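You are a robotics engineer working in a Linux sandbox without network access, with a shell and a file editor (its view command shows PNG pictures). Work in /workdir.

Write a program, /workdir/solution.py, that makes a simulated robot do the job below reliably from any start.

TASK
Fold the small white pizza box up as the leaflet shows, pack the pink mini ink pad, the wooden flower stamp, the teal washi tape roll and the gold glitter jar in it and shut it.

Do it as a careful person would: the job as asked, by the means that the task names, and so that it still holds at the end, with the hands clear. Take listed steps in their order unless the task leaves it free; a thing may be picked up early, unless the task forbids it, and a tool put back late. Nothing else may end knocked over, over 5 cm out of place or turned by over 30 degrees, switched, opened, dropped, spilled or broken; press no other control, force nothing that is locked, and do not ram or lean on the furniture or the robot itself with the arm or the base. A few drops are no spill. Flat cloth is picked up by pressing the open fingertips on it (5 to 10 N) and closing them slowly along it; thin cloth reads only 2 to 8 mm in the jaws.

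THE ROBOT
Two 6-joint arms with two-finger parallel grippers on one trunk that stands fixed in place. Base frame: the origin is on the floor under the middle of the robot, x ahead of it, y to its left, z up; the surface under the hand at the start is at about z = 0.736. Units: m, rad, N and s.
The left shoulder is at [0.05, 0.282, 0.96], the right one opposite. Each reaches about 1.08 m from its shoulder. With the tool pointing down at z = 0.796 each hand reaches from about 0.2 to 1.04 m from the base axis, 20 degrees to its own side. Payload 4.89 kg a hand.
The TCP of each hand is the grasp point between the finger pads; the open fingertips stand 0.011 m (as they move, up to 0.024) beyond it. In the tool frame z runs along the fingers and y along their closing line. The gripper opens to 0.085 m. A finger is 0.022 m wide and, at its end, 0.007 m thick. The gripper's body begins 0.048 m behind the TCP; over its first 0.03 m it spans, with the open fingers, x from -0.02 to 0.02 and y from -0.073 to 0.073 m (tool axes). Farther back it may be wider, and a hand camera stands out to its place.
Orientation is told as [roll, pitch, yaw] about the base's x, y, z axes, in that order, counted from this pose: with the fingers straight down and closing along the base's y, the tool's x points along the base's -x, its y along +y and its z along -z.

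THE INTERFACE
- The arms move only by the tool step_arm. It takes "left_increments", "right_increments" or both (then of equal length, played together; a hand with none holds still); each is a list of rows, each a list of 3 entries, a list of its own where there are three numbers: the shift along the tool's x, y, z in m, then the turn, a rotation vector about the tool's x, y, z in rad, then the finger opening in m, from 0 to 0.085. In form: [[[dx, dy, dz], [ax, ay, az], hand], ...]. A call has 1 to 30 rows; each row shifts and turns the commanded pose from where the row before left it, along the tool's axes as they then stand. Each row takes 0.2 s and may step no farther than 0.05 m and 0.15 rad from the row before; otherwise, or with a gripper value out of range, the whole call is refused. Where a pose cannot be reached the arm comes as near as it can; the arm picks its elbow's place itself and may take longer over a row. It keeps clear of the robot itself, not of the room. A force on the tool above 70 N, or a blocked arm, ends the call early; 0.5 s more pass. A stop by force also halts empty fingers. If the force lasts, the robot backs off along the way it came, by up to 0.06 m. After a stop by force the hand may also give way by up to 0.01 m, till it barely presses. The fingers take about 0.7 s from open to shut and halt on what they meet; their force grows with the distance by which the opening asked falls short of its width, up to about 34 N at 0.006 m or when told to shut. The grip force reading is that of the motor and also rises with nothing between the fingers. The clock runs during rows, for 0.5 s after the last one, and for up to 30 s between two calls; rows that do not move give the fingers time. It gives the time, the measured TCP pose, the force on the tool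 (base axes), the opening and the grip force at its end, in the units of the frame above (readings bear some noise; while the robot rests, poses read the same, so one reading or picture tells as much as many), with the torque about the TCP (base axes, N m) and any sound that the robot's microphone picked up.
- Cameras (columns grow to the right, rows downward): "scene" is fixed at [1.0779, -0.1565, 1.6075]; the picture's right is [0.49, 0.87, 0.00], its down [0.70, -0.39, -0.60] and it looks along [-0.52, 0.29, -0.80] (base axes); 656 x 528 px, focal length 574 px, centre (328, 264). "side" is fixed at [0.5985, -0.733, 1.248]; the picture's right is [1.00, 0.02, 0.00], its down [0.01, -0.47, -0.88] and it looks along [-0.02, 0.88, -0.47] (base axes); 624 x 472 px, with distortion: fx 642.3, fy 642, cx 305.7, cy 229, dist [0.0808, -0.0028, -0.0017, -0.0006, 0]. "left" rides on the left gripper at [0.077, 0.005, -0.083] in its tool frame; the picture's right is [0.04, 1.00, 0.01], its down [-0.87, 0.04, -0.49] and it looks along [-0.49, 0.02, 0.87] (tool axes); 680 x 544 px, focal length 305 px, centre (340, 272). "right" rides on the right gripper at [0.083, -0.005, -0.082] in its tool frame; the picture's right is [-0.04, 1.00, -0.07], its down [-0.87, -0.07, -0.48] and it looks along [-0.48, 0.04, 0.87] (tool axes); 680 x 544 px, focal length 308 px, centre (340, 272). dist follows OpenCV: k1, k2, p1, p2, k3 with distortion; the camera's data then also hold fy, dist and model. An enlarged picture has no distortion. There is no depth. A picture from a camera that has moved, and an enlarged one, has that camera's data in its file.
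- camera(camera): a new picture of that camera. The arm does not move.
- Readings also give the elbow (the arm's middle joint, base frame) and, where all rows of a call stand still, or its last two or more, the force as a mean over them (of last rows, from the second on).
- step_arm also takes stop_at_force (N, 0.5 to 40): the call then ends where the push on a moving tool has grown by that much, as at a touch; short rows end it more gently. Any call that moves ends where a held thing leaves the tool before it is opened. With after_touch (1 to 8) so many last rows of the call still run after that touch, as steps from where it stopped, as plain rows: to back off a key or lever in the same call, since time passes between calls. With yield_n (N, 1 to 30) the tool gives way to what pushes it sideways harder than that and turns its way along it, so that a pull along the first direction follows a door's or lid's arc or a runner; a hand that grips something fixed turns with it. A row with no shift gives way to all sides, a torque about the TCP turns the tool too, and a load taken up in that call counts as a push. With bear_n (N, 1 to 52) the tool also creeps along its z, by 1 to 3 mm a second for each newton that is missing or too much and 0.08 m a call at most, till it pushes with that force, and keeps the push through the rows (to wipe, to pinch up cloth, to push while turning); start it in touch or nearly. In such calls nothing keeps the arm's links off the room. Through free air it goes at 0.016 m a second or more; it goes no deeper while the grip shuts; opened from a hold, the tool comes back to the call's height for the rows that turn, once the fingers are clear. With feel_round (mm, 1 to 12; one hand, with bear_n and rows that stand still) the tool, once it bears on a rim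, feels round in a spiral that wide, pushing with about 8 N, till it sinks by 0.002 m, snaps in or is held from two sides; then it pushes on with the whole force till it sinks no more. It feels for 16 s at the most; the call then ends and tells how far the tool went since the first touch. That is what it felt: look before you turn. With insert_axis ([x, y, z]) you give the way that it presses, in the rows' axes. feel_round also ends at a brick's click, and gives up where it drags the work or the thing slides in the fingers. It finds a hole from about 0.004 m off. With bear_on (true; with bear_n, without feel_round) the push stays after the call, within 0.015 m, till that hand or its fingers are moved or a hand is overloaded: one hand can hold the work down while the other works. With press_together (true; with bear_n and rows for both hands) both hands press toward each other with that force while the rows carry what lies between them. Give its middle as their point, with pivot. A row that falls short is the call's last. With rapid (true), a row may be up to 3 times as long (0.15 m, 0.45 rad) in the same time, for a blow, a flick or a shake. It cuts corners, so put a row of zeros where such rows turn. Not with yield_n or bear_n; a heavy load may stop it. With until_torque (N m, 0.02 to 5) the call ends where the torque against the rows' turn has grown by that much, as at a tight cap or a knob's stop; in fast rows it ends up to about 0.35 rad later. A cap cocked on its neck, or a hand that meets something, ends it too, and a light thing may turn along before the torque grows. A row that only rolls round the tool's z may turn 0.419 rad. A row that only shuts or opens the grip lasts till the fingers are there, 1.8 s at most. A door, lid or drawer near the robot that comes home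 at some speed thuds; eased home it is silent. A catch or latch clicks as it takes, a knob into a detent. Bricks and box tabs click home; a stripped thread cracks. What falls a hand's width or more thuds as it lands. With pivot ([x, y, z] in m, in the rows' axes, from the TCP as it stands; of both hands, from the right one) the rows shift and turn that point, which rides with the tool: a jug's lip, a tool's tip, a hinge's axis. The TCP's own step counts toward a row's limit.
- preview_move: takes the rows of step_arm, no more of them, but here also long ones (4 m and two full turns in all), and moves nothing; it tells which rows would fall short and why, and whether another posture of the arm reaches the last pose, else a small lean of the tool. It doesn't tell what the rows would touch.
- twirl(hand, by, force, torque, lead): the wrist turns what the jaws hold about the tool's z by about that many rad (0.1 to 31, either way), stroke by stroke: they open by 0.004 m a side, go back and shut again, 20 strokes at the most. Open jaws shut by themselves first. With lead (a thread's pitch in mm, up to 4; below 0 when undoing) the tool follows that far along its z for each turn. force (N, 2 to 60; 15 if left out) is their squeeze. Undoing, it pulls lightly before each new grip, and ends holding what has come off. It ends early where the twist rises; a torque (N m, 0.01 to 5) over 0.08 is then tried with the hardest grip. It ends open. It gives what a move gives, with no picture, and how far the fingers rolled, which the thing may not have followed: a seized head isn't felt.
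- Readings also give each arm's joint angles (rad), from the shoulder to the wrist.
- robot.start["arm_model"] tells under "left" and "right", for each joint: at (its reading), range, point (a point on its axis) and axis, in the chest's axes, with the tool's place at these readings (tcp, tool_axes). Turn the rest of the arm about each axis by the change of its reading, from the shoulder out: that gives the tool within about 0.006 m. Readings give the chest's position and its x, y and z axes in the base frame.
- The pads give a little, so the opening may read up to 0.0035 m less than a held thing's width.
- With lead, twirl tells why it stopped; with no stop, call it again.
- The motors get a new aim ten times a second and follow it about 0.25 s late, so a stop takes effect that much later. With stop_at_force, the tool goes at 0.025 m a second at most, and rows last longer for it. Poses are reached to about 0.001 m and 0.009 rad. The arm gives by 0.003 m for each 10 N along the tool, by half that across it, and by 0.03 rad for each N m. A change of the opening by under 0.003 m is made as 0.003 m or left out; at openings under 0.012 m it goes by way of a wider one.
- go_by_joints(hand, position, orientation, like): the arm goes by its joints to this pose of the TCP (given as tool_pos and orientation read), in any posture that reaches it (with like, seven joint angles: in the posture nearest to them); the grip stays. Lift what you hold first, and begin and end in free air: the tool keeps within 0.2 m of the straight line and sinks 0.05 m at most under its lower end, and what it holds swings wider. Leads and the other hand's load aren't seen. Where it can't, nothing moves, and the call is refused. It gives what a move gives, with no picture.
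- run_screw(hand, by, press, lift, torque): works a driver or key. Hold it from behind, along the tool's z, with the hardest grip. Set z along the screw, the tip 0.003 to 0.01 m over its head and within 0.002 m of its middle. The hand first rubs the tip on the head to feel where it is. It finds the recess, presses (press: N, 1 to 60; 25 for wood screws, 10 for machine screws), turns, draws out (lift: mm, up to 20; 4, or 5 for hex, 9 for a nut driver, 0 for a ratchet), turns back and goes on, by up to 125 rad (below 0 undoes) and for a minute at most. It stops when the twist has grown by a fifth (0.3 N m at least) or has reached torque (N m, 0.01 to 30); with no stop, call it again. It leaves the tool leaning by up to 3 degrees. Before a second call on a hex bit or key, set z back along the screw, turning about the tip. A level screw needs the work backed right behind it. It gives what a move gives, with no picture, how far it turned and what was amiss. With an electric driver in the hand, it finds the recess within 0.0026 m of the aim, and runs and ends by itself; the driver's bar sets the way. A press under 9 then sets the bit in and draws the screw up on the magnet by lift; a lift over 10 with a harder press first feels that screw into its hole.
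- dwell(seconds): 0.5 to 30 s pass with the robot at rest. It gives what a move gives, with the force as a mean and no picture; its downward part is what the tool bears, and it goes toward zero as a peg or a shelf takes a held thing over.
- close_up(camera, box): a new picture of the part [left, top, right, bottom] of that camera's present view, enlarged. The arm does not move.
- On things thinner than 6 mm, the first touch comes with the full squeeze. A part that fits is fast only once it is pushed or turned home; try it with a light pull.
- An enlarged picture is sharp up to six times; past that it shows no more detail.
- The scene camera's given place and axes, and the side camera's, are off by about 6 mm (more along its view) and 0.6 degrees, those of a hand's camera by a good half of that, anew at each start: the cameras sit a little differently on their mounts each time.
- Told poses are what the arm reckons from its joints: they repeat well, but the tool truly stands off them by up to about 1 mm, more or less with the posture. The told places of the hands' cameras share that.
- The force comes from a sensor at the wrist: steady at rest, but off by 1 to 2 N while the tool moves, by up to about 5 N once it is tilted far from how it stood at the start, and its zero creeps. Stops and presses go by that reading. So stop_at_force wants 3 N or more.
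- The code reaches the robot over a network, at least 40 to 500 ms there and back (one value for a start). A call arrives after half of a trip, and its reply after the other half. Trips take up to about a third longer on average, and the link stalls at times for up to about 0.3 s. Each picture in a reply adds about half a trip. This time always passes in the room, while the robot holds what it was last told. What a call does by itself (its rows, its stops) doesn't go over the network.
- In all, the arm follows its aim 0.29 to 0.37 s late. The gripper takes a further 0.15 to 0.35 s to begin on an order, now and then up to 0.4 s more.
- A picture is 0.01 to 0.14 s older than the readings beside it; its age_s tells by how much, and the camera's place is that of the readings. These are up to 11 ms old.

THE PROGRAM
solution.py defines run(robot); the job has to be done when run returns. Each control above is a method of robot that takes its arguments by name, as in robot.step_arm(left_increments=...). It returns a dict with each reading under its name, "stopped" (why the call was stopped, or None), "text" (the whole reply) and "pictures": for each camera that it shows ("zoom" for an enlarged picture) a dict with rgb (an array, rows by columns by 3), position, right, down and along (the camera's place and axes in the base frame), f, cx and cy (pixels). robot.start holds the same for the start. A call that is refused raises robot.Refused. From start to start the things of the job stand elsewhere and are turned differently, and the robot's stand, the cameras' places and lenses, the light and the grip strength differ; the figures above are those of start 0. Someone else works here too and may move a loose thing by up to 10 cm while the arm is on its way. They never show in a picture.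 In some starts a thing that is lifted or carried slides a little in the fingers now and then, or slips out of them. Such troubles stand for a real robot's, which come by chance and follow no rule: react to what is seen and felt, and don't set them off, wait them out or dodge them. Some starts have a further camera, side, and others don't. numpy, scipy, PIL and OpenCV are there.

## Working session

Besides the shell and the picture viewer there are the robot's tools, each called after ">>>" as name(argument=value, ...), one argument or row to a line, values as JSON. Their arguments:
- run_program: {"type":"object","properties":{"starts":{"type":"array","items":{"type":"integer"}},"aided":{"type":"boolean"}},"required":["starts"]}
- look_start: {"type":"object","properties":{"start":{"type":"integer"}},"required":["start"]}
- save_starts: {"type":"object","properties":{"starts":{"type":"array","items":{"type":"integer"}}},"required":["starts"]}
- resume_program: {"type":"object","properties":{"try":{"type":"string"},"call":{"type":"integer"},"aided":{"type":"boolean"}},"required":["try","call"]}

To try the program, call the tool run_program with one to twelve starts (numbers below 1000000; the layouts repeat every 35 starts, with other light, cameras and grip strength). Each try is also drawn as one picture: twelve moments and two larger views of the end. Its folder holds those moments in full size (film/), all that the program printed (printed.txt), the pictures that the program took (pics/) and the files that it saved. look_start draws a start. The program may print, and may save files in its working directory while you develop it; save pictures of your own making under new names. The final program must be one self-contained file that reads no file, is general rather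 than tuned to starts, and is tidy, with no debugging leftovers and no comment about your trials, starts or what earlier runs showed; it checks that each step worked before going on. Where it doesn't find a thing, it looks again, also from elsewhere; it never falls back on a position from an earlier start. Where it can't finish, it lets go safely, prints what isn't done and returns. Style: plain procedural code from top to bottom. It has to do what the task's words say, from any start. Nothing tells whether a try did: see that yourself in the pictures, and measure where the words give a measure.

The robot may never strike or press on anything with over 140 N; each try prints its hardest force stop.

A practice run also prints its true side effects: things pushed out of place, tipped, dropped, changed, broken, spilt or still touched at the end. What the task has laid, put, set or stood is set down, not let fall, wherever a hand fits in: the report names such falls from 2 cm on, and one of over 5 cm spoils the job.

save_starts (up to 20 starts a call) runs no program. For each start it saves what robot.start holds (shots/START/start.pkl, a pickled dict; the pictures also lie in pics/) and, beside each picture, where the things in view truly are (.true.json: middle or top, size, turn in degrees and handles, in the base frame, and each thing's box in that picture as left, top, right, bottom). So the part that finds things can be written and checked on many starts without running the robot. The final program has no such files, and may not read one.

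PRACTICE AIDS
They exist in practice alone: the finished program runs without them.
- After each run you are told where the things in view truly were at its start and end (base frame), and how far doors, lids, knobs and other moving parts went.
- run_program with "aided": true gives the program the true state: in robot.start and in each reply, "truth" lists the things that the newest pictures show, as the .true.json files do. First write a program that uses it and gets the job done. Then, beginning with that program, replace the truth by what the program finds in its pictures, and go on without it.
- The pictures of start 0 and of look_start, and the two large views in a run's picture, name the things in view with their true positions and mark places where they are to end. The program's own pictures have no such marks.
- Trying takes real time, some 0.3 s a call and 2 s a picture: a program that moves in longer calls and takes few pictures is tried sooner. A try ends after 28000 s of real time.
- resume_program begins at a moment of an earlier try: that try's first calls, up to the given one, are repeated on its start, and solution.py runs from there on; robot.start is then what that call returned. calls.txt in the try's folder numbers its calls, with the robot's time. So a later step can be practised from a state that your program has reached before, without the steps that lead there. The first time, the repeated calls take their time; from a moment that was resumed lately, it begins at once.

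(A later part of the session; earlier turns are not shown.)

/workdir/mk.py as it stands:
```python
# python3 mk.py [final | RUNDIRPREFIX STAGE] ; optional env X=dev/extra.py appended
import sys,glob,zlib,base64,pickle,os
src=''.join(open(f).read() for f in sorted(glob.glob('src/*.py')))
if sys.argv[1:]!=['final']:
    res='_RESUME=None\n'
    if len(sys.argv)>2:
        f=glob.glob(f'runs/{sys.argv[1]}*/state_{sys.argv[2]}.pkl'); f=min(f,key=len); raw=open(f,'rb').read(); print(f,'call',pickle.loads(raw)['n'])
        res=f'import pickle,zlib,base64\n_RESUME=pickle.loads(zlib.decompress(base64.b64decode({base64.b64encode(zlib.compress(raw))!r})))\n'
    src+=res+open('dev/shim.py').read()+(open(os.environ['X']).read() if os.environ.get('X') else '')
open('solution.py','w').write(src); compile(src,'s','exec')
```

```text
truly, at the end (base frame, m): small white pizza box middle [0.526, 0.134, 0.734], turned -86.0 degrees; pink mini ink pad middle [0.558, 0.165, 0.747], turned 95.0 degrees; small white pizza box inside top [0.528, 0.134, 0.735], turned -86.0 degrees; wooden flower stamp middle [0.491, 0.167, 0.747], turned -85.0 degrees; teal washi tape roll middle [0.499, 0.1, 0.746], turned 19.0 degrees; gold glitter jar middle [0.565, 0.096, 0.75], turned -120.0 degrees; small white pizza box left lid wing middle [0.525, 0.204, 0.757], turned to 97.3 degrees (shut 90.0, open 0.0); small white pizza box right lid wing middle [0.536, 0.064, 0.757], turned to 93.5 degrees (shut 90.0, open 0.0); small white pizza box left side middle [0.52, 0.211, 0.754], turned to 89.0 degrees (shut 90.0, open 0.0); small white pizza box right side middle [0.532, 0.058, 0.754], turned to 89.0 degrees (shut 90.0, open 0.0); small white pizza box lid middle [0.532, 0.135, 0.772], turned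 to 92.8 degrees (shut 90.0, open 0.0); small white pizza box left back ear middle [0.6, 0.195, 0.754], turned to 89.3 degrees (shut 90.0, open 0.0); small white pizza box right back ear middle [0.609, 0.086, 0.754], turned to 89.3 degrees (shut 90.0, open 0.0); small white pizza box wall top middle [0.448, 0.128, 0.774], turned to 77.8 degrees (shut 90.0, open 0.0); small white pizza box left front ear middle [0.444, 0.181, 0.754], turned to 89.5 degrees (shut 90.0, open 0.0); small white pizza box right front ear middle [0.452, 0.076, 0.754], turned to 89.5 degrees (shut 90.0, open 0.0)
truly, parts that move: small white pizza box back wall turns from 90 (shut) to 0 (open) degrees: -0 at the start, -0.8 to 90.6 on the way, 88 at the end; small white pizza box left side turns from 90 (shut) to 0 (open) degrees: 0 at the start, 0 to 144.3 on the way, 89 at the end; small white pizza box left back ear turns from 90 (shut) to 0 (open) degrees: 0 at the start, -23.7 to 151.5 on the way, 89.3 at the end; small white pizza box right side turns from 90 (shut) to 0 (open) degrees: 0 at the start, 0 to 141.3 on the way, 89 at the end; small white pizza box right back ear turns from 90 (shut) to 0 (open) degrees: 0 at the start, -14.9 to 156.9 on the way, 89.3 at the end; small white pizza box front wall turns from 90 (shut) to 0 (open) degrees: -0 at the start, -0.1 to 90.8 on the way, 89.4 at the end; small white pizza box left front ear turns from 90 (shut) to 0 (open) degrees: -0 at the start, -23.8 to 154.2 on the way, 89.5 at the end; small white pizza box lid turns from 90 (shut) to 0 (open) degrees: 0 at the start, 0 to 92.8 on the way, 92.8 at the end
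The box is folded, packed and shut.

start 105: the program ran to its end; ended at 1097 s after 435 calls; force stops 0; side effects: none; picture: runs/059_start105/film.png
truly, at the start (base frame, m): small white pizza box middle [0.529, 0.179, 0.737], turned -103.0 degrees; pink mini ink pad middle [0.54, -0.125, 0.755], turned -128.0 degrees; small white pizza box inside top [0.531, 0.179, 0.738], turned -103.0 degrees; wooden flower stamp middle [0.573, -0.053, 0.756], turned -129.0 degrees; teal washi tape roll middle [0.61, -0.187, 0.753], turned 85.0 degrees; gold glitter jar middle [0.651, -0.105, 0.757], turned -58.0 degrees; small goods board middle [0.596, -0.11, 0.74], turned 77.0 degrees; small white pizza box left back ear middle [0.648, 0.25, 0.737], turned to 0.0 degrees (shut 90.0, open 0.0); small white pizza box left lid wing middle [0.743, 0.219, 0.737], turned to 0.0 degrees (shut 90.0, open 0.0); small white pizza box back wall middle [0.628, 0.157, 0.737], turned to -0.0 degrees (shut 90.0, open 0.0); small white pizza box lid middle [0.721, 0.135, 0.737], turned to 0.0 degrees (shut 90.0, open 0.0); small white pizza box left side middle [0.55, 0.273, 0.737], turned to 0.0 degrees (shut 90.0, open 0.0); small white pizza box lid flap middle [0.811, 0.115, 0.737], turned to 0.0 degrees (shut 90.0, open 0.0); small white pizza box right lid wing middle [0.705, 0.05, 0.737], turned to 0.0 degrees (shut 90.0, open 0.0); small white pizza box right back ear middle [0.606, 0.064, 0.737], turned to 0.0 degrees (shut 90.0, open 0.0); pizza box leaflet middle [0.979, 0.269, 0.868], turned -77.0 degrees
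truly, at the end (base frame, m): small white pizza box middle [0.534, 0.18, 0.737], turned -82.0 degrees; pink mini ink pad middle [0.562, 0.214, 0.749], turned -173.0 degrees; small white pizza box inside top [0.535, 0.18, 0.738], turned -82.0 degrees; wooden flower stamp middle [0.496, 0.211, 0.75], turned -81.0 degrees; teal washi tape roll middle [0.507, 0.145, 0.748], turned 44.0 degrees; gold glitter jar middle [0.574, 0.144, 0.752], turned -9.0 degrees; small white pizza box right lid wing middle [0.548, 0.111, 0.759], turned to 95.1 degrees (shut 90.0, open 0.0); small white pizza box left lid wing middle [0.528, 0.25, 0.759], turned to 96.5 degrees (shut 90.0, open 0.0); small white pizza box right side middle [0.545, 0.104, 0.757], turned to 89.1 degrees (shut 90.0, open 0.0); small white pizza box left side middle [0.522, 0.256, 0.757], turned to 89.1 degrees (shut 90.0, open 0.0); small white pizza box lid middle [0.54, 0.181, 0.774], turned to 93.8 degrees (shut 90.0, open 0.0); small white pizza box right back ear middle [0.619, 0.137, 0.757], turned to 90.5 degrees (shut 90.0, open 0.0); small white pizza box left back ear middle [0.603, 0.245, 0.757], turned to 90.5 degrees (shut 90.0, open 0.0); small white pizza box wall top middle [0.456, 0.168, 0.777], turned to 78.8 degrees (shut 90.0, open 0.0); small white pizza box right front ear middle [0.464, 0.116, 0.757], turned to 89.5 degrees (shut 90.0, open 0.0); small white pizza box left front ear middle [0.448, 0.22, 0.757], turned to 89.5 degrees (shut 90.0, open 0.0)
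truly, parts that move: small white pizza box left back ear turns from 90 (shut) to 0 (open) degrees: 0 at the start, -23.4 to 154.6 on the way, 90.5 at the end; small white pizza box left lid wing turns from 90 (shut) to 0 (open) degrees: 0 at the start, 0 to 161.5 on the way, 96.5 at the end; small white pizza box back wall turns from 90 (shut) to 0 (open) degrees: -0 at the start, -0.9 to 90.6 on the way, 87.5 at the end; small white pizza box lid turns from 90 (shut) to 0 (open) degrees: 0 at the start, -0.2 to 93.8 on the way, 93.8 at the end; small white pizza box left side turns from 90 (shut) to 0 (open) degrees: 0 at the start, 0 to 144.2 on the way, 89.1 at the end; small white pizza box lid flap turns from 90 (shut) to 0 (open) degrees: 0 at the start, 0 to 112.1 on the way, 85.8 at the end; small white pizza box right lid wing turns from 90 (shut) to 0 (open) degrees: 0 at the start, 0 to 159.5 on the way, 95.1 at the end; small white pizza box right back ear turns from 90 (shut) to 0 (open) degrees: 0 at the start, -20.8 to 156.2 on the way, 90.5 at the end
The box is folded, packed and shut.

start 111: the program ran to its end; ended at 1219 s after 473 calls; force stops 0; side effects: none; picture: runs/059_start111/film.png
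truly, at the start (base frame, m): small white pizza box middle [0.672, 0.204, 0.735], turned -92.0 degrees; pink mini ink pad middle [0.621, -0.18, 0.751], turned 18.0 degrees; small white pizza box inside top [0.674, 0.204, 0.736], turned -92.0 degrees; wooden flower stamp middle [0.532, -0.118, 0.754], turned 97.0 degrees; teal washi tape roll middle [0.543, -0.188, 0.752], turned -67.0 degrees; gold glitter jar middle [0.584, -0.133, 0.755], turned 112.0 degrees; small white pizza box front wall middle [0.571, 0.208, 0.735], turned to -0.0 degrees (shut 90.0, open 0.0); small white pizza box wall top middle [0.548, 0.208, 0.735], turned to 0.0 degrees (shut 90.0, open 0.0); small white pizza box inner wall middle [0.525, 0.209, 0.735], turned to 0.0 degrees (shut 90.0, open 0.0); small white pizza box right front ear middle [0.566, 0.112, 0.735], turned to 0.0 degrees (shut 90.0, open 0.0); small white pizza box right side middle [0.669, 0.108, 0.735], turned to 0.0 degrees (shut 90.0, open 0.0); small white pizza box left front ear middle [0.573, 0.304, 0.735], turned to 0.0 degrees (shut 90.0, open 0.0); flowered tea towel middle [0.632, -0.501, 0.755], its own corners [[0.649, -0.351, 0.734], [0.689, -0.491, 0.736], [0.558, -0.566, 0.735], [0.651, -0.503, 0.797]], 22% lying open; small goods board middle [0.56, -0.164, 0.737], turned 104.0 degrees; small white pizza box left side middle [0.675, 0.3, 0.735], turned to 0.0 degrees (shut 90.0, open 0.0); small white pizza box back wall middle [0.773, 0.201, 0.735], turned to -0.0 degrees (shut 90.0, open 0.0)
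truly, at the end (base frame, m): small white pizza box middle [0.62, 0.305, 0.735], turned -107.0 degrees; pink mini ink pad middle [0.66, 0.321, 0.746], turned -107.0 degrees; small white pizza box inside top [0.621, 0.304, 0.736], turned -107.0 degrees; wooden flower stamp middle [0.544, -0.188, 0.754], turned -74.0 degrees; teal washi tape roll middle [0.58, 0.28, 0.747], turned -131.0 degrees; gold glitter jar middle [0.642, 0.256, 0.75], turned 156.0 degrees; small white pizza box lid flap middle [0.835, 0.24, 0.875], turned to 57.3 degrees (shut 90.0, open 0.0); small white pizza box right lid wing middle [0.754, 0.191, 0.823], turned to 94.5 degrees (shut 90.0, open 0.0); small white pizza box left lid wing middle [0.795, 0.326, 0.823], turned to 96.1 degrees (shut 90.0, open 0.0); small white pizza box lid middle [0.782, 0.256, 0.81], turned to -0.3 degrees (shut 90.0, open 0.0); small white pizza box back wall middle [0.712, 0.277, 0.748], turned to 41.0 degrees (shut 90.0, open 0.0); small white pizza box right back ear middle [0.681, 0.229, 0.755], turned to 83.5 degrees (shut 90.0, open 0.0); small white pizza box left back ear middle [0.713, 0.334, 0.755], turned to 83.3 degrees (shut 90.0, open 0.0); small white pizza box right side middle [0.598, 0.231, 0.754], turned to 88.3 degrees (shut 90.0, open 0.0); small white pizza box left side middle [0.642, 0.378, 0.754], turned to 88.2 degrees (shut 90.0, open 0.0); small white pizza box wall top middle [0.544, 0.327, 0.775], turned to 79.1 degrees (shut 90.0, open 0.0)
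truly, parts that move: small white pizza box front wall turns from 90 (shut) to 0 (open) degrees: -0 at the start, -0.1 to 90.8 on the way, 89.3 at the end; small white pizza box wall top turns from 90 (shut) to 0 (open) degrees: 0 at the start, 0 to 79.3 on the way, 79.1 at the end; small white pizza box inner wall turns from 90 (shut) to 0 (open) degrees: 0 at the start, 0 to 126.4 on the way, 99.6 at the end; small white pizza box right front ear turns from 90 (shut) to 0 (open) degrees: 0 at the start, -19.7 to 155.2 on the way, 89.5 at the end; small white pizza box right side turns from 90 (shut) to 0 (open) degrees: 0 at the start, 0 to 142.8 on the way, 88.3 at the end; small white pizza box left front ear turns from 90 (shut) to 0 (open) degrees: 0 at the start, -22.3 to 154.5 on the way, 89.5 at the end; small white pizza box left side turns from 90 (shut) to 0 (open) degrees: 0 at the start, 0 to 143.8 on the way, 88.2 at the end; small white pizza box back wall turns from 90 (shut) to 0 (open) degrees: -0 at the start, -0.7 to 90.6 on the way, 41 at the end
Not done: packing the things, shutting the box (the box is not to be found).

start 112: the program ran to its end; ended at 1079 s after 439 calls; force stops 0; side effects: none; picture: runs/059_start112/film.png
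truly, at the start (base frame, m): small white pizza box middle [0.496, 0.044, 0.737], turned -46.0 degrees; pink mini ink pad middle [0.439, -0.303, 0.754], turned 27.0 degrees; small white pizza box inside top [0.498, 0.045, 0.738], turned -46.0 degrees; wooden flower stamp middle [0.398, -0.241, 0.757], turned 7.0 degrees; teal washi tape roll middle [0.51, -0.26, 0.754], turned -23.0 degrees; gold glitter jar middle [0.482, -0.173, 0.757], turned -153.0 degrees; small white pizza box right back ear middle [0.635, 0.045, 0.737], turned to 0.0 degrees (shut 90.0, open 0.0); small white pizza box right lid wing middle [0.7, 0.12, 0.737], turned to 0.0 degrees (shut 90.0, open 0.0); small white pizza box back wall middle [0.569, 0.114, 0.737], turned to -0.0 degrees (shut 90.0, open 0.0); small white pizza box lid middle [0.638, 0.181, 0.737], turned to 0.0 degrees (shut 90.0, open 0.0); small white pizza box right side middle [0.563, -0.026, 0.737], turned to 0.0 degrees (shut 90.0, open 0.0); small white pizza box left back ear middle [0.502, 0.182, 0.737], turned to 0.0 degrees (shut 90.0, open 0.0); small white pizza box lid flap middle [0.704, 0.244, 0.737], turned to 0.0 degrees (shut 90.0, open 0.0); small white pizza box left lid wing middle [0.58, 0.245, 0.737], turned to 0.0 degrees (shut 90.0, open 0.0); small white pizza box left side middle [0.43, 0.113, 0.737], turned to 0.0 degrees (shut 90.0, open 0.0); small white pizza box right front ear middle [0.49, -0.097, 0.737], turned to -0.0 degrees (shut 90.0, open 0.0)
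truly, at the end (base frame, m): small white pizza box middle [0.509, 0.032, 0.737], turned -88.0 degrees; pink mini ink pad middle [0.542, 0.064, 0.749], turned 1.0 degrees; small white pizza box inside top [0.511, 0.032, 0.738], turned -88.0 degrees; wooden flower stamp middle [0.477, 0.07, 0.751], turned 92.0 degrees; teal washi tape roll middle [0.482, 0.001, 0.748], turned -71.0 degrees; gold glitter jar middle [0.547, -0.006, 0.751], turned -111.0 degrees; small white pizza box left lid wing middle [0.51, 0.103, 0.76], turned to 96.5 degrees (shut 90.0, open 0.0); small white pizza box right lid wing middle [0.515, -0.038, 0.76], turned to 95.7 degrees (shut 90.0, open 0.0); small white pizza box left side middle [0.506, 0.109, 0.756], turned to 89.0 degrees (shut 90.0, open 0.0); small white pizza box right side middle [0.512, -0.045, 0.756], turned to 89.0 degrees (shut 90.0, open 0.0); small white pizza box lid middle [0.515, 0.032, 0.774], turned to 92.3 degrees (shut 90.0, open 0.0); small white pizza box left back ear middle [0.585, 0.09, 0.757], turned to 89.4 degrees (shut 90.0, open 0.0); small white pizza box wall top middle [0.431, 0.029, 0.777], turned to 76.8 degrees (shut 90.0, open 0.0); small white pizza box right back ear middle [0.59, -0.019, 0.757], turned to 89.4 degrees (shut 90.0, open 0.0); small white pizza box left front ear middle [0.429, 0.082, 0.757], turned to 89.5 degrees (shut 90.0, open 0.0); small white pizza box right front ear middle [0.433, -0.023, 0.757], turned to 89.5 degrees (shut 90.0, open 0.0)
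truly, parts that move: small white pizza box right back ear turns from 90 (shut) to 0 (open) degrees: 0 at the start, -24 to 151.7 on the way, 89.4 at the end; small white pizza box right lid wing turns from 90 (shut) to 0 (open) degrees: 0 at the start, 0 to 160 on the way, 95.7 at the end; small white pizza box back wall turns from 90 (shut) to 0 (open) degrees: -0 at the start, -0.8 to 90.6 on the way, 88.7 at the end; small white pizza box lid turns from 90 (shut) to 0 (open) degrees: 0 at the start, 0 to 92.3 on the way, 92.3 at the end; small white pizza box right side turns from 90 (shut) to 0 (open) degrees: 0 at the start, 0 to 144.4 on the way, 89 at the end; small white pizza box left back ear turns from 90 (shut) to 0 (open) degrees: 0 at the start, -20.3 to 155.2 on the way, 89.4 at the end; small white pizza box lid flap turns from 90 (shut) to 0 (open) degrees: 0 at the start, 0 to 108.7 on the way, 87.6 at the end; small white pizza box left lid wing turns from 90 (shut) to 0 (open) degrees: 0 at the start, 0 to 161.3 on the way, 96.5 at the end
The box is folded, packed and shut.

start 114: the program ran to its end; ended at 2114 s after 765 calls; force stops 1, the hardest at 70 N; side effects: none; picture: runs/059_start114/film.png
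truly, at the start (base frame, m): small white pizza box middle [0.734, 0.166, 0.75], turned -11.0 degrees; pink mini ink pad middle [0.797, -0.05, 0.769], turned -68.0 degrees; small white pizza box inside top [0.735, 0.168, 0.752], turned -11.0 degrees; wooden flower stamp middle [0.818, -0.159, 0.769], turned 25.0 degrees; teal washi tape roll middle [0.714, -0.077, 0.768], turned 16.0 degrees; gold glitter jar middle [0.735, -0.171, 0.771], turned -123.0 degrees; small white pizza box left side middle [0.64, 0.184, 0.75], turned to 0.0 degrees (shut 90.0, open 0.0); small white pizza box left back ear middle [0.66, 0.283, 0.75], turned to 0.0 degrees (shut 90.0, open 0.0); small white pizza box left front ear middle [0.62, 0.084, 0.75], turned to -0.0 degrees (shut 90.0, open 0.0); small white pizza box left lid wing middle [0.688, 0.379, 0.75], turned to 0.0 degrees (shut 90.0, open 0.0); small white pizza box back wall middle [0.754, 0.265, 0.75], turned to -0.0 degrees (shut 90.0, open 0.0); small goods board middle [0.762, -0.107, 0.753], turned -87.0 degrees; small white pizza box front wall middle [0.715, 0.066, 0.75], turned to -0.0 degrees (shut 90.0, open 0.0); small white pizza box lid middle [0.772, 0.359, 0.75], turned to 0.0 degrees (shut 90.0, open 0.0); small white pizza box wall top middle [0.71, 0.044, 0.75], turned to 0.0 degrees (shut 90.0, open 0.0); small white pizza box inner wall middle [0.706, 0.022, 0.75], turned to 0.0 degrees (shut 90.0, open 0.0)
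truly, at the end (base frame, m): small white pizza box middle [0.66, 0.2, 0.75], turned -82.0 degrees; pink mini ink pad middle [0.692, 0.234, 0.763], turned -83.0 degrees; small white pizza box inside top [0.662, 0.201, 0.752], turned -82.0 degrees; wooden flower stamp middle [0.624, 0.232, 0.764], turned 98.0 degrees; teal washi tape roll middle [0.637, 0.165, 0.763], turned -119.0 degrees; gold glitter jar middle [0.702, 0.167, 0.765], turned -74.0 degrees; small white pizza box right lid wing middle [0.675, 0.131, 0.774], turned to 93.2 degrees (shut 90.0, open 0.0); small white pizza box left lid wing middle [0.654, 0.272, 0.774], turned to 89.8 degrees (shut 90.0, open 0.0); small white pizza box right side middle [0.671, 0.124, 0.77], turned to 89.0 degrees (shut 90.0, open 0.0); small white pizza box left side middle [0.649, 0.276, 0.77], turned to 89.0 degrees (shut 90.0, open 0.0); small white pizza box lid middle [0.667, 0.201, 0.788], turned to 93.5 degrees (shut 90.0, open 0.0); small white pizza box wall top middle [0.583, 0.189, 0.79], turned to 78.5 degrees (shut 90.0, open 0.0); small white pizza box right back ear middle [0.745, 0.158, 0.77], turned to 90.1 degrees (shut 90.0, open 0.0); small white pizza box left back ear middle [0.73, 0.266, 0.77], turned to 90.1 degrees (shut 90.0, open 0.0); small white pizza box left front ear middle [0.575, 0.241, 0.77], turned to 89.5 degrees (shut 90.0, open 0.0); small white pizza box right front ear middle [0.59, 0.137, 0.77], turned to 89.5 degrees (shut 90.0, open 0.0)
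truly, parts that move: small white pizza box left side turns from 90 (shut) to 0 (open) degrees: 0 at the start, 0 to 143.8 on the way, 89 at the end; small white pizza box left back ear turns from 90 (shut) to 0 (open) degrees: 0 at the start, -22.3 to 153.6 on the way, 90.1 at the end; small white pizza box left front ear turns from 90 (shut) to 0 (open) degrees: -0 at the start, -22.3 to 153 on the way, 89.5 at the end; small white pizza box left lid wing turns from 90 (shut) to 0 (open) degrees: 0 at the start, 0 to 160.8 on the way, 89.8 at the end; small white pizza box back wall turns from 90 (shut) to 0 (open) degrees: -0 at the start, -0.8 to 90.6 on the way, 87.9 at the end; small white pizza box front wall turns from 90 (shut) to 0 (open) degrees: -0 at the start, -1.7 to 90.8 on the way, 89.4 at the end; small white pizza box lid turns from 90 (shut) to 0 (open) degrees: 0 at the start, -1.3 to 93.5 on the way, 93.5 at the end; small white pizza box wall top turns from 90 (shut) to 0 (open) degrees: 0 at the start, -0.9 to 80.9 on the way, 78.5 at the end
The box is folded, packed and shut.

start 115: the program ran to its end; ended at 1229 s after 470 calls; force stops 0; side effects: none; picture: runs/059_start115/film.png
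truly, at the start (base frame, m): small white pizza box middle [0.47, 0.283, 0.737], turned 10.0 degrees; pink mini ink pad middle [0.453, 0.006, 0.753], turned 72.0 degrees; small white pizza box inside top [0.47, 0.285, 0.738], turned 10.0 degrees; wooden flower stamp middle [0.542, -0.046, 0.755], turned 6.0 degrees; teal washi tape roll middle [0.429, -0.09, 0.753], turned -126.0 degrees; gold glitter jar middle [0.501, -0.105, 0.757], turned -25.0 degrees; small goods board middle [0.501, -0.053, 0.739], turned -16.0 degrees; small white pizza box right side middle [0.565, 0.299, 0.737], turned to 0.0 degrees (shut 90.0, open 0.0); small white pizza box right back ear middle [0.548, 0.398, 0.737], turned to 0.0 degrees (shut 90.0, open 0.0); small white pizza box back wall middle [0.453, 0.383, 0.737], turned to -0.0 degrees (shut 90.0, open 0.0); small white pizza box right front ear middle [0.582, 0.198, 0.737], turned to -0.0 degrees (shut 90.0, open 0.0); small white pizza box front wall middle [0.487, 0.183, 0.737], turned to -0.0 degrees (shut 90.0, open 0.0); small white pizza box left side middle [0.375, 0.267, 0.737], turned to 0.0 degrees (shut 90.0, open 0.0); small white pizza box wall top middle [0.491, 0.161, 0.737], turned to 0.0 degrees (shut 90.0, open 0.0); small white pizza box right lid wing middle [0.522, 0.495, 0.737], turned to 0.0 degrees (shut 90.0, open 0.0); small white pizza box left back ear middle [0.359, 0.366, 0.737], turned to 0.0 degrees (shut 90.0, open 0.0)
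truly, at the end (base frame, m): small white pizza box middle [0.462, 0.207, 0.737], turned -81.0 degrees; pink mini ink pad middle [0.491, 0.241, 0.749], turned 10.0 degrees; small white pizza box inside top [0.463, 0.207, 0.738], turned -81.0 degrees; wooden flower stamp middle [0.424, 0.24, 0.751], turned 99.0 degrees; teal washi tape roll middle [0.438, 0.171, 0.748], turned -167.0 degrees; gold glitter jar middle [0.501, 0.173, 0.752], turned 24.0 degrees; small white pizza box right lid wing middle [0.477, 0.137, 0.759], turned to 93.6 degrees (shut 90.0, open 0.0); small white pizza box left lid wing middle [0.455, 0.279, 0.759], turned to 89.8 degrees (shut 90.0, open 0.0); small white pizza box right side middle [0.474, 0.131, 0.757], turned to 89.2 degrees (shut 90.0, open 0.0); small white pizza box left side middle [0.45, 0.283, 0.757], turned to 89.2 degrees (shut 90.0, open 0.0); small white pizza box lid middle [0.468, 0.208, 0.774], turned to 94.0 degrees (shut 90.0, open 0.0); small white pizza box left back ear middle [0.53, 0.273, 0.757], turned to 90.6 degrees (shut 90.0, open 0.0); small white pizza box right back ear middle [0.547, 0.165, 0.757], turned to 90.6 degrees (shut 90.0, open 0.0); small white pizza box wall top middle [0.384, 0.195, 0.777], turned to 77.6 degrees (shut 90.0, open 0.0); small white pizza box right front ear middle [0.392, 0.143, 0.757], turned to 89.5 degrees (shut 90.0, open 0.0); small white pizza box left front ear middle [0.376, 0.247, 0.757], turned to 89.5 degrees (shut 90.0, open 0.0)
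truly, parts that move: small white pizza box right side turns from 90 (shut) to 0 (open) degrees: 0 at the start, 0 to 142.1 on the way, 89.2 at the end; small white pizza box right back ear turns from 90 (shut) to 0 (open) degrees: 0 at the start, -17.6 to 156.5 on the way, 90.6 at the end; small white pizza box back wall turns from 90 (shut) to 0 (open) degrees: -0 at the start, -0.7 to 90.6 on the way, 87.6 at the end; small white pizza box right front ear turns from 90 (shut) to 0 (open) degrees: -0 at the start, -17.6 to 154.7 on the way, 89.5 at the end; small white pizza box front wall turns from 90 (shut) to 0 (open) degrees: -0 at the start, -0.1 to 90.8 on the way, 89.4 at the end; small white pizza box left side turns from 90 (shut) to 0 (open) degrees: 0 at the start, 0 to 144.9 on the way, 89.2 at the end; small white pizza box wall top turns from 90 (shut) to 0 (open) degrees: 0 at the start, -0.1 to 80.3 on the way, 77.6 at the end; small white pizza box right lid wing turns from 90 (shut) to 0 (open) degrees: 0 at the start, 0 to 157 on the way, 93.6 at the end
The box is folded, packed and shut.

start 120: the program ran to its end; ended at 1477 s after 592 calls; force stops 0; side effects: none; picture: runs/059_start120/film.png
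truly, at the start (base frame, m): small white pizza box middle [0.668, 0.178, 0.733], turned 35.0 degrees; pink mini ink pad middle [0.785, -0.112, 0.751], turned 80.0 degrees; small white pizza box inside top [0.667, 0.179, 0.735], turned 35.0 degrees; wooden flower stamp middle [0.867, -0.076, 0.752], turned 9.0 degrees; teal washi tape roll middle [0.809, -0.179, 0.75], turned 89.0 degrees; gold glitter jar middle [0.877, -0.135, 0.755], turned -151.0 degrees; small white pizza box back wall middle [0.609, 0.26, 0.733], turned to -0.0 degrees (shut 90.0, open 0.0); small white pizza box right back ear middle [0.688, 0.315, 0.733], turned to 0.0 degrees (shut 90.0, open 0.0); small white pizza box lid middle [0.554, 0.339, 0.733], turned to -0.0 degrees (shut 90.0, open 0.0); small white pizza box right lid wing middle [0.623, 0.391, 0.733], turned to 0.0 degrees (shut 90.0, open 0.0); small white pizza box left back ear middle [0.532, 0.204, 0.733], turned to 0.0 degrees (shut 90.0, open 0.0); small white pizza box right side middle [0.746, 0.233, 0.733], turned to 0.0 degrees (shut 90.0, open 0.0); small white pizza box left lid wing middle [0.482, 0.291, 0.733], turned to 0.0 degrees (shut 90.0, open 0.0); small white pizza box left side middle [0.589, 0.122, 0.733], turned to 0.0 degrees (shut 90.0, open 0.0); small white pizza box lid flap middle [0.501, 0.414, 0.733], turned to 0.0 degrees (shut 90.0, open 0.0); small white pizza box front wall middle [0.726, 0.095, 0.733], turned to -0.0 degrees (shut 90.0, open 0.0)
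truly, at the end (base frame, m): small white pizza box middle [0.637, 0.187, 0.733], turned -82.0 degrees; pink mini ink pad middle [0.668, 0.219, 0.746], turned 8.0 degrees; small white pizza box inside top [0.638, 0.187, 0.735], turned -82.0 degrees; wooden flower stamp middle [0.599, 0.222, 0.747], turned 97.0 degrees; teal washi tape roll middle [0.615, 0.15, 0.745], turned 36.0 degrees; gold glitter jar middle [0.678, 0.151, 0.75], turned -104.0 degrees; small white pizza box left lid wing middle [0.632, 0.257, 0.756], turned to 96.8 degrees (shut 90.0, open 0.0); small white pizza box right lid wing middle [0.651, 0.117, 0.756], turned to 92.2 degrees (shut 90.0, open 0.0); small white pizza box left side middle [0.626, 0.263, 0.753], turned to 89.2 degrees (shut 90.0, open 0.0); small white pizza box right side middle [0.647, 0.111, 0.753], turned to 89.2 degrees (shut 90.0, open 0.0); small white pizza box lid middle [0.644, 0.188, 0.77], turned to 94.4 degrees (shut 90.0, open 0.0); small white pizza box wall top middle [0.559, 0.176, 0.773], turned to 77.8 degrees (shut 90.0, open 0.0); small white pizza box left back ear middle [0.707, 0.251, 0.753], turned to 89.7 degrees (shut 90.0, open 0.0); small white pizza box right back ear middle [0.721, 0.143, 0.753], turned to 89.7 degrees (shut 90.0, open 0.0); small white pizza box left front ear middle [0.552, 0.228, 0.753], turned to 89.5 degrees (shut 90.0, open 0.0); small white pizza box right front ear middle [0.566, 0.124, 0.753], turned to 89.5 degrees (shut 90.0, open 0.0)
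truly, parts that move: small white pizza box back wall turns from 90 (shut) to 0 (open) degrees: -0 at the start, -0.8 to 90.6 on the way, 87.4 at the end; small white pizza box right back ear turns from 90 (shut) to 0 (open) degrees: 0 at the start, -20 to 155.2 on the way, 89.7 at the end; small white pizza box lid turns from 90 (shut) to 0 (open) degrees: -0 at the start, -0 to 94.4 on the way, 94.4 at the end; small white pizza box right lid wing turns from 90 (shut) to 0 (open) degrees: 0 at the start, 0 to 154.4 on the way, 92.2 at the end; small white pizza box left back ear turns from 90 (shut) to 0 (open) degrees: 0 at the start, -22.5 to 155 on the way, 89.7 at the end; small white pizza box right side turns from 90 (shut) to 0 (open) degrees: 0 at the start, 0 to 142.9 on the way, 89.2 at the end; small white pizza box left lid wing turns from 90 (shut) to 0 (open) degrees: 0 at the start, 0 to 162 on the way, 96.8 at the end; small white pizza box left side turns from 90 (shut) to 0 (open) degrees: 0 at the start, 0 to 143.9 on the way, 89.2 at the end
The box is folded, packed and shut.

start 127: the program ran to its end; ended at 1254 s after 472 calls; force stops 0; side effects: none; picture: runs/059_start127/film.png
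truly, at the start (base frame, m): small white pizza box middle [0.645, 0.168, 0.749], turned 57.0 degrees; pink mini ink pad middle [0.557, -0.166, 0.766], turned -176.0 degrees; small white pizza box inside top [0.644, 0.169, 0.75], turned 57.0 degrees; wooden flower stamp middle [0.492, -0.156, 0.769], turned -90.0 degrees; teal washi tape roll middle [0.593, -0.082, 0.765], turned 54.0 degrees; gold glitter jar middle [0.508, -0.08, 0.77], turned 126.0 degrees; small white pizza box left back ear middle [0.509, 0.141, 0.749], turned to 0.0 degrees (shut 90.0, open 0.0); small white pizza box back wall middle [0.56, 0.222, 0.749], turned to -0.0 degrees (shut 90.0, open 0.0); small white pizza box left side middle [0.593, 0.087, 0.749], turned to 0.0 degrees (shut 90.0, open 0.0); flowered tea towel middle [0.653, -0.485, 0.769], its own corners [[0.658, -0.335, 0.748], [0.709, -0.47, 0.75], [0.586, -0.557, 0.749], [0.673, -0.486, 0.811]], 22% lying open; small white pizza box left lid wing middle [0.43, 0.203, 0.749], turned to 0.0 degrees (shut 90.0, open 0.0); small white pizza box lid middle [0.479, 0.274, 0.749], turned to 0.0 degrees (shut 90.0, open 0.0); small white pizza box right back ear middle [0.612, 0.303, 0.749], turned to 0.0 degrees (shut 90.0, open 0.0); small goods board middle [0.536, -0.124, 0.752], turned 159.0 degrees; small white pizza box right side middle [0.697, 0.249, 0.749], turned to 0.0 degrees (shut 90.0, open 0.0); small white pizza box left front ear middle [0.679, 0.032, 0.749], turned to 0.0 degrees (shut 90.0, open 0.0)
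truly, at the end (base frame, m): small white pizza box middle [0.595, 0.188, 0.749], turned -81.0 degrees; pink mini ink pad middle [0.624, 0.222, 0.761], turned -172.0 degrees; small white pizza box inside top [0.596, 0.188, 0.75], turned -81.0 degrees; wooden flower stamp middle [0.557, 0.219, 0.763], turned -81.0 degrees; teal washi tape roll middle [0.568, 0.152, 0.76], turned 13.0 degrees; gold glitter jar middle [0.636, 0.153, 0.765], turned 174.0 degrees; small white pizza box left lid wing middle [0.589, 0.258, 0.771], turned to 96.0 degrees (shut 90.0, open 0.0); small white pizza box right lid wing middle [0.61, 0.118, 0.771], turned to 94.8 degrees (shut 90.0, open 0.0); small white pizza box left side middle [0.583, 0.264, 0.769], turned to 89.1 degrees (shut 90.0, open 0.0); small white pizza box right side middle [0.606, 0.112, 0.769], turned to 89.1 degrees (shut 90.0, open 0.0); small white pizza box lid middle [0.601, 0.189, 0.786], turned to 94.1 degrees (shut 90.0, open 0.0); small white pizza box left back ear middle [0.664, 0.253, 0.769], turned to 89.3 degrees (shut 90.0, open 0.0); small white pizza box right back ear middle [0.681, 0.146, 0.769], turned to 89.3 degrees (shut 90.0, open 0.0); small white pizza box wall top middle [0.517, 0.176, 0.789], turned to 76.2 degrees (shut 90.0, open 0.0); small white pizza box right front ear middle [0.525, 0.124, 0.769], turned to 89.5 degrees (shut 90.0, open 0.0); small white pizza box left front ear middle [0.509, 0.228, 0.769], turned to 89.5 degrees (shut 90.0, open 0.0)
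truly, parts that move: small white pizza box left back ear turns from 90 (shut) to 0 (open) degrees: 0 at the start, -22.9 to 155.1 on the way, 89.3 at the end; small white pizza box back wall turns from 90 (shut) to 0 (open) degrees: -0 at the start, -0.8 to 90.6 on the way, 87.3 at the end; small white pizza box left side turns from 90 (shut) to 0 (open) degrees: 0 at the start, 0 to 144 on the way, 89.1 at the end; small white pizza box left lid wing turns from 90 (shut) to 0 (open) degrees: 0 at the start, 0 to 160.4 on the way, 96 at the end; small white pizza box lid turns from 90 (shut) to 0 (open) degrees: 0 at the start, 0 to 94.1 on the way, 94.1 at the end; small white pizza box right back ear turns from 90 (shut) to 0 (open) degrees: 0 at the start, -20.5 to 155.4 on the way, 89.3 at the end; small white pizza box right side turns from 90 (shut) to 0 (open) degrees: 0 at the start, 0 to 143.1 on the way, 89.1 at the end; small white pizza box left front ear turns from 90 (shut) to 0 (open) degrees: 0 at the start, -23 to 155.5 on the way, 89.5 at the end
The box is folded, packed and shut.
```

```bash
cd /workdir
python3 mk.py
```

```text
(no output)
```

>>> run_program(
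  starts=[103,111,114,120],
  aided=true,
)

```text
start 103: the program ran to its end; ended at 1224 s after 486 calls; force stops 0; side effects: kit board was pushed out of place; picture: runs/060_start103/film.png
truly, at the start (base frame, m): small white pizza box middle [0.579, 0.035, 0.743], turned -50.0 degrees; pink mini ink pad middle [0.426, -0.216, 0.76], turned 131.0 degrees; small white pizza box inside top [0.58, 0.037, 0.745], turned -50.0 degrees; wooden flower stamp middle [0.494, -0.193, 0.762], turned -87.0 degrees; teal washi tape roll middle [0.471, -0.26, 0.761], turned 4.0 degrees; gold glitter jar middle [0.551, -0.223, 0.765], turned -16.0 degrees; small white pizza box left side middle [0.517, 0.109, 0.743], turned to 0.0 degrees (shut 90.0, open 0.0); small white pizza box left back ear middle [0.594, 0.173, 0.743], turned to 0.0 degrees (shut 90.0, open 0.0); small white pizza box back wall middle [0.656, 0.1, 0.743], turned to -0.0 degrees (shut 90.0, open 0.0); small white pizza box left front ear middle [0.439, 0.043, 0.743], turned to -0.0 degrees (shut 90.0, open 0.0); small white pizza box left lid wing middle [0.676, 0.23, 0.743], turned to 0.0 degrees (shut 90.0, open 0.0); small white pizza box front wall middle [0.501, -0.029, 0.743], turned to -0.0 degrees (shut 90.0, open 0.0); small white pizza box lid middle [0.73, 0.162, 0.743], turned to 0.0 degrees (shut 90.0, open 0.0); small white pizza box wall top middle [0.483, -0.044, 0.743], turned to 0.0 degrees (shut 90.0, open 0.0); small white pizza box right side middle [0.64, -0.038, 0.743], turned to 0.0 degrees (shut 90.0, open 0.0); small white pizza box right back ear middle [0.717, 0.026, 0.743], turned to 0.0 degrees (shut 90.0, open 0.0)
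truly, at the end (base frame, m): small white pizza box middle [0.522, 0.039, 0.743], turned -89.0 degrees; pink mini ink pad middle [0.557, 0.069, 0.754], turned 89.0 degrees; small white pizza box inside top [0.524, 0.039, 0.745], turned -89.0 degrees; wooden flower stamp middle [0.49, 0.078, 0.757], turned -89.0 degrees; teal washi tape roll middle [0.491, 0.012, 0.755], turned -93.0 degrees; gold glitter jar middle [0.559, 0.002, 0.759], turned 42.0 degrees; small white pizza box right lid wing middle [0.527, -0.031, 0.766], turned to 95.5 degrees (shut 90.0, open 0.0); small white pizza box left lid wing middle [0.526, 0.11, 0.766], turned to 95.1 degrees (shut 90.0, open 0.0); small white pizza box right side middle [0.523, -0.038, 0.763], turned to 89.1 degrees (shut 90.0, open 0.0); small white pizza box left side middle [0.522, 0.116, 0.763], turned to 89.1 degrees (shut 90.0, open 0.0); small white pizza box lid middle [0.529, 0.039, 0.78], turned to 93.8 degrees (shut 90.0, open 0.0); small white pizza box right back ear middle [0.601, -0.014, 0.763], turned to 90.4 degrees (shut 90.0, open 0.0); small white pizza box left back ear middle [0.6, 0.095, 0.763], turned to 90.3 degrees (shut 90.0, open 0.0); small white pizza box wall top middle [0.444, 0.039, 0.783], turned to 77.3 degrees (shut 90.0, open 0.0); small white pizza box right front ear middle [0.444, -0.014, 0.763], turned to 89.5 degrees (shut 90.0, open 0.0); small white pizza box left front ear middle [0.443, 0.091, 0.763], turned to 89.5 degrees (shut 90.0, open 0.0)
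truly, parts that move: small white pizza box left side turns from 90 (shut) to 0 (open) degrees: 0 at the start, 0 to 143.1 on the way, 89.1 at the end; small white pizza box left back ear turns from 90 (shut) to 0 (open) degrees: 0 at the start, -20.4 to 154.8 on the way, 90.3 at the end; small white pizza box back wall turns from 90 (shut) to 0 (open) degrees: -0 at the start, -0.8 to 90.6 on the way, 87.4 at the end; small white pizza box left front ear turns from 90 (shut) to 0 (open) degrees: -0 at the start, -20.5 to 157.7 on the way, 89.5 at the end; small white pizza box left lid wing turns from 90 (shut) to 0 (open) degrees: 0 at the start, 0 to 159.3 on the way, 95.1 at the end; small white pizza box front wall turns from 90 (shut) to 0 (open) degrees: -0 at the start, -0.1 to 90.7 on the way, 89.4 at the end; small white pizza box lid turns from 90 (shut) to 0 (open) degrees: 0 at the start, -0.1 to 93.8 on the way, 93.8 at the end; small white pizza box wall top turns from 90 (shut) to 0 (open) degrees: 0 at the start, 0 to 79.7 on the way, 77.3 at the end
The box is folded, packed and shut.

start 111: the program ran to its end; ended at 1191 s after 446 calls; force stops 0; side effects: none; picture: runs/060_start111/film.png
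truly, at the start (base frame, m): small white pizza box middle [0.672, 0.204, 0.735], turned -92.0 degrees; pink mini ink pad middle [0.621, -0.18, 0.751], turned 18.0 degrees; small white pizza box inside top [0.674, 0.204, 0.736], turned -92.0 degrees; wooden flower stamp middle [0.532, -0.118, 0.754], turned 97.0 degrees; teal washi tape roll middle [0.543, -0.188, 0.752], turned -67.0 degrees; gold glitter jar middle [0.584, -0.133, 0.755], turned 112.0 degrees; small white pizza box front wall middle [0.571, 0.208, 0.735], turned to -0.0 degrees (shut 90.0, open 0.0); small white pizza box wall top middle [0.548, 0.208, 0.735], turned to 0.0 degrees (shut 90.0, open 0.0); small white pizza box inner wall middle [0.525, 0.209, 0.735], turned to 0.0 degrees (shut 90.0, open 0.0); small white pizza box right front ear middle [0.566, 0.112, 0.735], turned to 0.0 degrees (shut 90.0, open 0.0); small white pizza box right side middle [0.669, 0.108, 0.735], turned to 0.0 degrees (shut 90.0, open 0.0); small white pizza box left front ear middle [0.573, 0.304, 0.735], turned to 0.0 degrees (shut 90.0, open 0.0); flowered tea towel middle [0.632, -0.501, 0.755], its own corners [[0.649, -0.351, 0.734], [0.689, -0.491, 0.736], [0.558, -0.566, 0.735], [0.651, -0.503, 0.797]], 22% lying open; small goods board middle [0.56, -0.164, 0.737], turned 104.0 degrees; small white pizza box left side middle [0.675, 0.3, 0.735], turned to 0.0 degrees (shut 90.0, open 0.0); small white pizza box back wall middle [0.773, 0.201, 0.735], turned to -0.0 degrees (shut 90.0, open 0.0)
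truly, at the end (base frame, m): small white pizza box middle [0.591, 0.182, 0.735], turned -82.0 degrees; pink mini ink pad middle [0.621, 0.216, 0.746], turned -83.0 degrees; small white pizza box inside top [0.593, 0.183, 0.736], turned -82.0 degrees; wooden flower stamp middle [0.553, 0.213, 0.749], turned 99.0 degrees; teal washi tape roll middle [0.567, 0.147, 0.747], turned -109.0 degrees; gold glitter jar middle [0.633, 0.147, 0.75], turned -180.0 degrees; small white pizza box left lid wing middle [0.585, 0.253, 0.757], turned to 96.2 degrees (shut 90.0, open 0.0); small white pizza box right lid wing middle [0.606, 0.113, 0.757], turned to 94.4 degrees (shut 90.0, open 0.0); small white pizza box left side middle [0.58, 0.258, 0.754], turned to 89.2 degrees (shut 90.0, open 0.0); small white pizza box right side middle [0.603, 0.106, 0.754], turned to 89.2 degrees (shut 90.0, open 0.0); small white pizza box lid middle [0.598, 0.183, 0.772], turned to 93.9 degrees (shut 90.0, open 0.0); small white pizza box left back ear middle [0.661, 0.248, 0.754], turned to 90.9 degrees (shut 90.0, open 0.0); small white pizza box right back ear middle [0.676, 0.14, 0.754], turned to 90.9 degrees (shut 90.0, open 0.0); small white pizza box wall top middle [0.514, 0.171, 0.775], turned to 77.7 degrees (shut 90.0, open 0.0); small white pizza box left front ear middle [0.506, 0.223, 0.755], turned to 89.5 degrees (shut 90.0, open 0.0); small white pizza box right front ear middle [0.521, 0.119, 0.755], turned to 89.5 degrees (shut 90.0, open 0.0)
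truly, parts that move: small white pizza box front wall turns from 90 (shut) to 0 (open) degrees: -0 at the start, -0.1 to 90.8 on the way, 89.4 at the end; small white pizza box wall top turns from 90 (shut) to 0 (open) degrees: 0 at the start, -0.1 to 80.4 on the way, 77.7 at the end; small white pizza box inner wall turns from 90 (shut) to 0 (open) degrees: 0 at the start, 0 to 126.3 on the way, 101.1 at the end; small white pizza box right front ear turns from 90 (shut) to 0 (open) degrees: 0 at the start, -18.5 to 155.6 on the way, 89.5 at the end; small white pizza box right side turns from 90 (shut) to 0 (open) degrees: 0 at the start, 0 to 142.4 on the way, 89.2 at the end; small white pizza box left front ear turns from 90 (shut) to 0 (open) degrees: 0 at the start, -25.2 to 154 on the way, 89.5 at the end; small white pizza box left side turns from 90 (shut) to 0 (open) degrees: 0 at the start, 0 to 144.8 on the way, 89.2 at the end; small white pizza box back wall turns from 90 (shut) to 0 (open) degrees: -0 at the start, -0.9 to 90.6 on the way, 87.8 at the end
The box is folded, packed and shut.

start 114: the program ran to its end; ended at 1633 s after 590 calls; force stops 0; side effects: none; picture: runs/060_start114/film.png
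truly, at the start (base frame, m): small white pizza box middle [0.734, 0.166, 0.75], turned -11.0 degrees; pink mini ink pad middle [0.797, -0.05, 0.769], turned -68.0 degrees; small white pizza box inside top [0.735, 0.168, 0.752], turned -11.0 degrees; wooden flower stamp middle [0.818, -0.159, 0.769], turned 25.0 degrees; teal washi tape roll middle [0.714, -0.077, 0.768], turned 16.0 degrees; gold glitter jar middle [0.735, -0.171, 0.771], turned -123.0 degrees; small white pizza box left side middle [0.64, 0.184, 0.75], turned to 0.0 degrees (shut 90.0, open 0.0); small white pizza box left back ear middle [0.66, 0.283, 0.75], turned to 0.0 degrees (shut 90.0, open 0.0); small white pizza box left front ear middle [0.62, 0.084, 0.75], turned to -0.0 degrees (shut 90.0, open 0.0); small white pizza box left lid wing middle [0.688, 0.379, 0.75], turned to 0.0 degrees (shut 90.0, open 0.0); small white pizza box back wall middle [0.754, 0.265, 0.75], turned to -0.0 degrees (shut 90.0, open 0.0); small goods board middle [0.762, -0.107, 0.753], turned -87.0 degrees; small white pizza box front wall middle [0.715, 0.066, 0.75], turned to -0.0 degrees (shut 90.0, open 0.0); small white pizza box lid middle [0.772, 0.359, 0.75], turned to 0.0 degrees (shut 90.0, open 0.0); small white pizza box wall top middle [0.71, 0.044, 0.75], turned to 0.0 degrees (shut 90.0, open 0.0); small white pizza box inner wall middle [0.706, 0.022, 0.75], turned to 0.0 degrees (shut 90.0, open 0.0)
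truly, at the end (base frame, m): small white pizza box middle [0.659, 0.213, 0.75], turned -82.0 degrees; pink mini ink pad middle [0.691, 0.247, 0.763], turned -171.0 degrees; small white pizza box inside top [0.66, 0.213, 0.752], turned -82.0 degrees; wooden flower stamp middle [0.623, 0.246, 0.764], turned 99.0 degrees; teal washi tape roll middle [0.634, 0.178, 0.763], turned -2.0 degrees; gold glitter jar middle [0.701, 0.179, 0.765], turned -74.0 degrees; small white pizza box left lid wing middle [0.652, 0.284, 0.774], turned to 90.1 degrees (shut 90.0, open 0.0); small white pizza box right lid wing middle [0.672, 0.142, 0.774], turned to 92.6 degrees (shut 90.0, open 0.0); small white pizza box left side middle [0.648, 0.289, 0.77], turned to 88.9 degrees (shut 90.0, open 0.0); small white pizza box right side middle [0.67, 0.136, 0.77], turned to 88.9 degrees (shut 90.0, open 0.0); small white pizza box lid middle [0.665, 0.213, 0.789], turned to 92.1 degrees (shut 90.0, open 0.0); small white pizza box wall top middle [0.581, 0.201, 0.79], turned to 76.5 degrees (shut 90.0, open 0.0); small white pizza box left back ear middle [0.728, 0.278, 0.77], turned to 89.4 degrees (shut 90.0, open 0.0); small white pizza box left front ear middle [0.573, 0.253, 0.77], turned to 89.5 degrees (shut 90.0, open 0.0); small white pizza box right front ear middle [0.589, 0.149, 0.77], turned to 89.5 degrees (shut 90.0, open 0.0); small white pizza box right back ear middle [0.744, 0.17, 0.77], turned to 89.4 degrees (shut 90.0, open 0.0)
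truly, parts that move: small white pizza box left side turns from 90 (shut) to 0 (open) degrees: 0 at the start, 0 to 144 on the way, 88.9 at the end; small white pizza box left back ear turns from 90 (shut) to 0 (open) degrees: 0 at the start, -22.8 to 153.2 on the way, 89.4 at the end; small white pizza box left front ear turns from 90 (shut) to 0 (open) degrees: -0 at the start, -22.8 to 153.9 on the way, 89.5 at the end; small white pizza box left lid wing turns from 90 (shut) to 0 (open) degrees: 0 at the start, 0 to 162.8 on the way, 90.1 at the end; small white pizza box back wall turns from 90 (shut) to 0 (open) degrees: -0 at the start, -0.6 to 90.6 on the way, 88.6 at the end; small white pizza box front wall turns from 90 (shut) to 0 (open) degrees: -0 at the start, -2 to 90.7 on the way, 89.4 at the end; small white pizza box lid turns from 90 (shut) to 0 (open) degrees: 0 at the start, -1 to 92.1 on the way, 92.1 at the end; small white pizza box wall top turns from 90 (shut) to 0 (open) degrees: 0 at the start, -2.3 to 79.2 on the way, 76.5 at the end
The box is folded, packed and shut.

start 120: the program ran to its end; ended at 1406 s after 546 calls; force stops 0; side effects: none; picture: runs/060_start120/film.png
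truly, at the start (base frame, m): small white pizza box middle [0.668, 0.178, 0.733], turned 35.0 degrees; pink mini ink pad middle [0.785, -0.112, 0.751], turned 80.0 degrees; small white pizza box inside top [0.667, 0.179, 0.735], turned 35.0 degrees; wooden flower stamp middle [0.867, -0.076, 0.752], turned 9.0 degrees; teal washi tape roll middle [0.809, -0.179, 0.75], turned 89.0 degrees; gold glitter jar middle [0.877, -0.135, 0.755], turned -151.0 degrees; small white pizza box back wall middle [0.609, 0.26, 0.733], turned to -0.0 degrees (shut 90.0, open 0.0); small white pizza box right back ear middle [0.688, 0.315, 0.733], turned to 0.0 degrees (shut 90.0, open 0.0); small white pizza box lid middle [0.554, 0.339, 0.733], turned to -0.0 degrees (shut 90.0, open 0.0); small white pizza box right lid wing middle [0.623, 0.391, 0.733], turned to 0.0 degrees (shut 90.0, open 0.0); small white pizza box left back ear middle [0.532, 0.204, 0.733], turned to 0.0 degrees (shut 90.0, open 0.0); small white pizza box right side middle [0.746, 0.233, 0.733], turned to 0.0 degrees (shut 90.0, open 0.0); small white pizza box left lid wing middle [0.482, 0.291, 0.733], turned to 0.0 degrees (shut 90.0, open 0.0); small white pizza box left side middle [0.589, 0.122, 0.733], turned to 0.0 degrees (shut 90.0, open 0.0); small white pizza box lid flap middle [0.501, 0.414, 0.733], turned to 0.0 degrees (shut 90.0, open 0.0); small white pizza box front wall middle [0.726, 0.095, 0.733], turned to -0.0 degrees (shut 90.0, open 0.0)
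truly, at the end (base frame, m): small white pizza box middle [0.634, 0.198, 0.733], turned -82.0 degrees; pink mini ink pad middle [0.665, 0.231, 0.746], turned 8.0 degrees; small white pizza box inside top [0.636, 0.198, 0.735], turned -82.0 degrees; wooden flower stamp middle [0.598, 0.23, 0.747], turned 98.0 degrees; teal washi tape roll middle [0.611, 0.163, 0.745], turned 36.0 degrees; gold glitter jar middle [0.675, 0.163, 0.75], turned -103.0 degrees; small white pizza box left lid wing middle [0.627, 0.268, 0.757], turned to 96.5 degrees (shut 90.0, open 0.0); small white pizza box right lid wing middle [0.647, 0.128, 0.757], turned to 93.0 degrees (shut 90.0, open 0.0); small white pizza box left side middle [0.623, 0.274, 0.753], turned to 88.9 degrees (shut 90.0, open 0.0); small white pizza box right side middle [0.645, 0.122, 0.753], turned to 88.9 degrees (shut 90.0, open 0.0); small white pizza box lid middle [0.639, 0.199, 0.771], turned to 91.4 degrees (shut 90.0, open 0.0); small white pizza box wall top middle [0.556, 0.187, 0.773], turned to 76.6 degrees (shut 90.0, open 0.0); small white pizza box left back ear middle [0.704, 0.263, 0.753], turned to 89.4 degrees (shut 90.0, open 0.0); small white pizza box right back ear middle [0.719, 0.155, 0.753], turned to 89.4 degrees (shut 90.0, open 0.0); small white pizza box left front ear middle [0.549, 0.24, 0.753], turned to 89.5 degrees (shut 90.0, open 0.0); small white pizza box right front ear middle [0.564, 0.135, 0.753], turned to 89.5 degrees (shut 90.0, open 0.0)
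truly, parts that move: small white pizza box back wall turns from 90 (shut) to 0 (open) degrees: -0 at the start, -0.8 to 90.6 on the way, 89.5 at the end; small white pizza box right back ear turns from 90 (shut) to 0 (open) degrees: 0 at the start, -20.3 to 155.5 on the way, 89.4 at the end; small white pizza box lid turns from 90 (shut) to 0 (open) degrees: -0 at the start, -0.1 to 91.4 on the way, 91.4 at the end; small white pizza box right lid wing turns from 90 (shut) to 0 (open) degrees: 0 at the start, 0 to 155.6 on the way, 93 at the end; small white pizza box left back ear turns from 90 (shut) to 0 (open) degrees: 0 at the start, -23.4 to 153 on the way, 89.4 at the end; small white pizza box right side turns from 90 (shut) to 0 (open) degrees: 0 at the start, 0 to 143 on the way, 88.9 at the end; small white pizza box left lid wing turns from 90 (shut) to 0 (open) degrees: 0 at the start, 0 to 161.4 on the way, 96.5 at the end; small white pizza box left side turns from 90 (shut) to 0 (open) degrees: 0 at the start, 0 to 144.2 on the way, 88.9 at the end
The box is folded, packed and shut.
```

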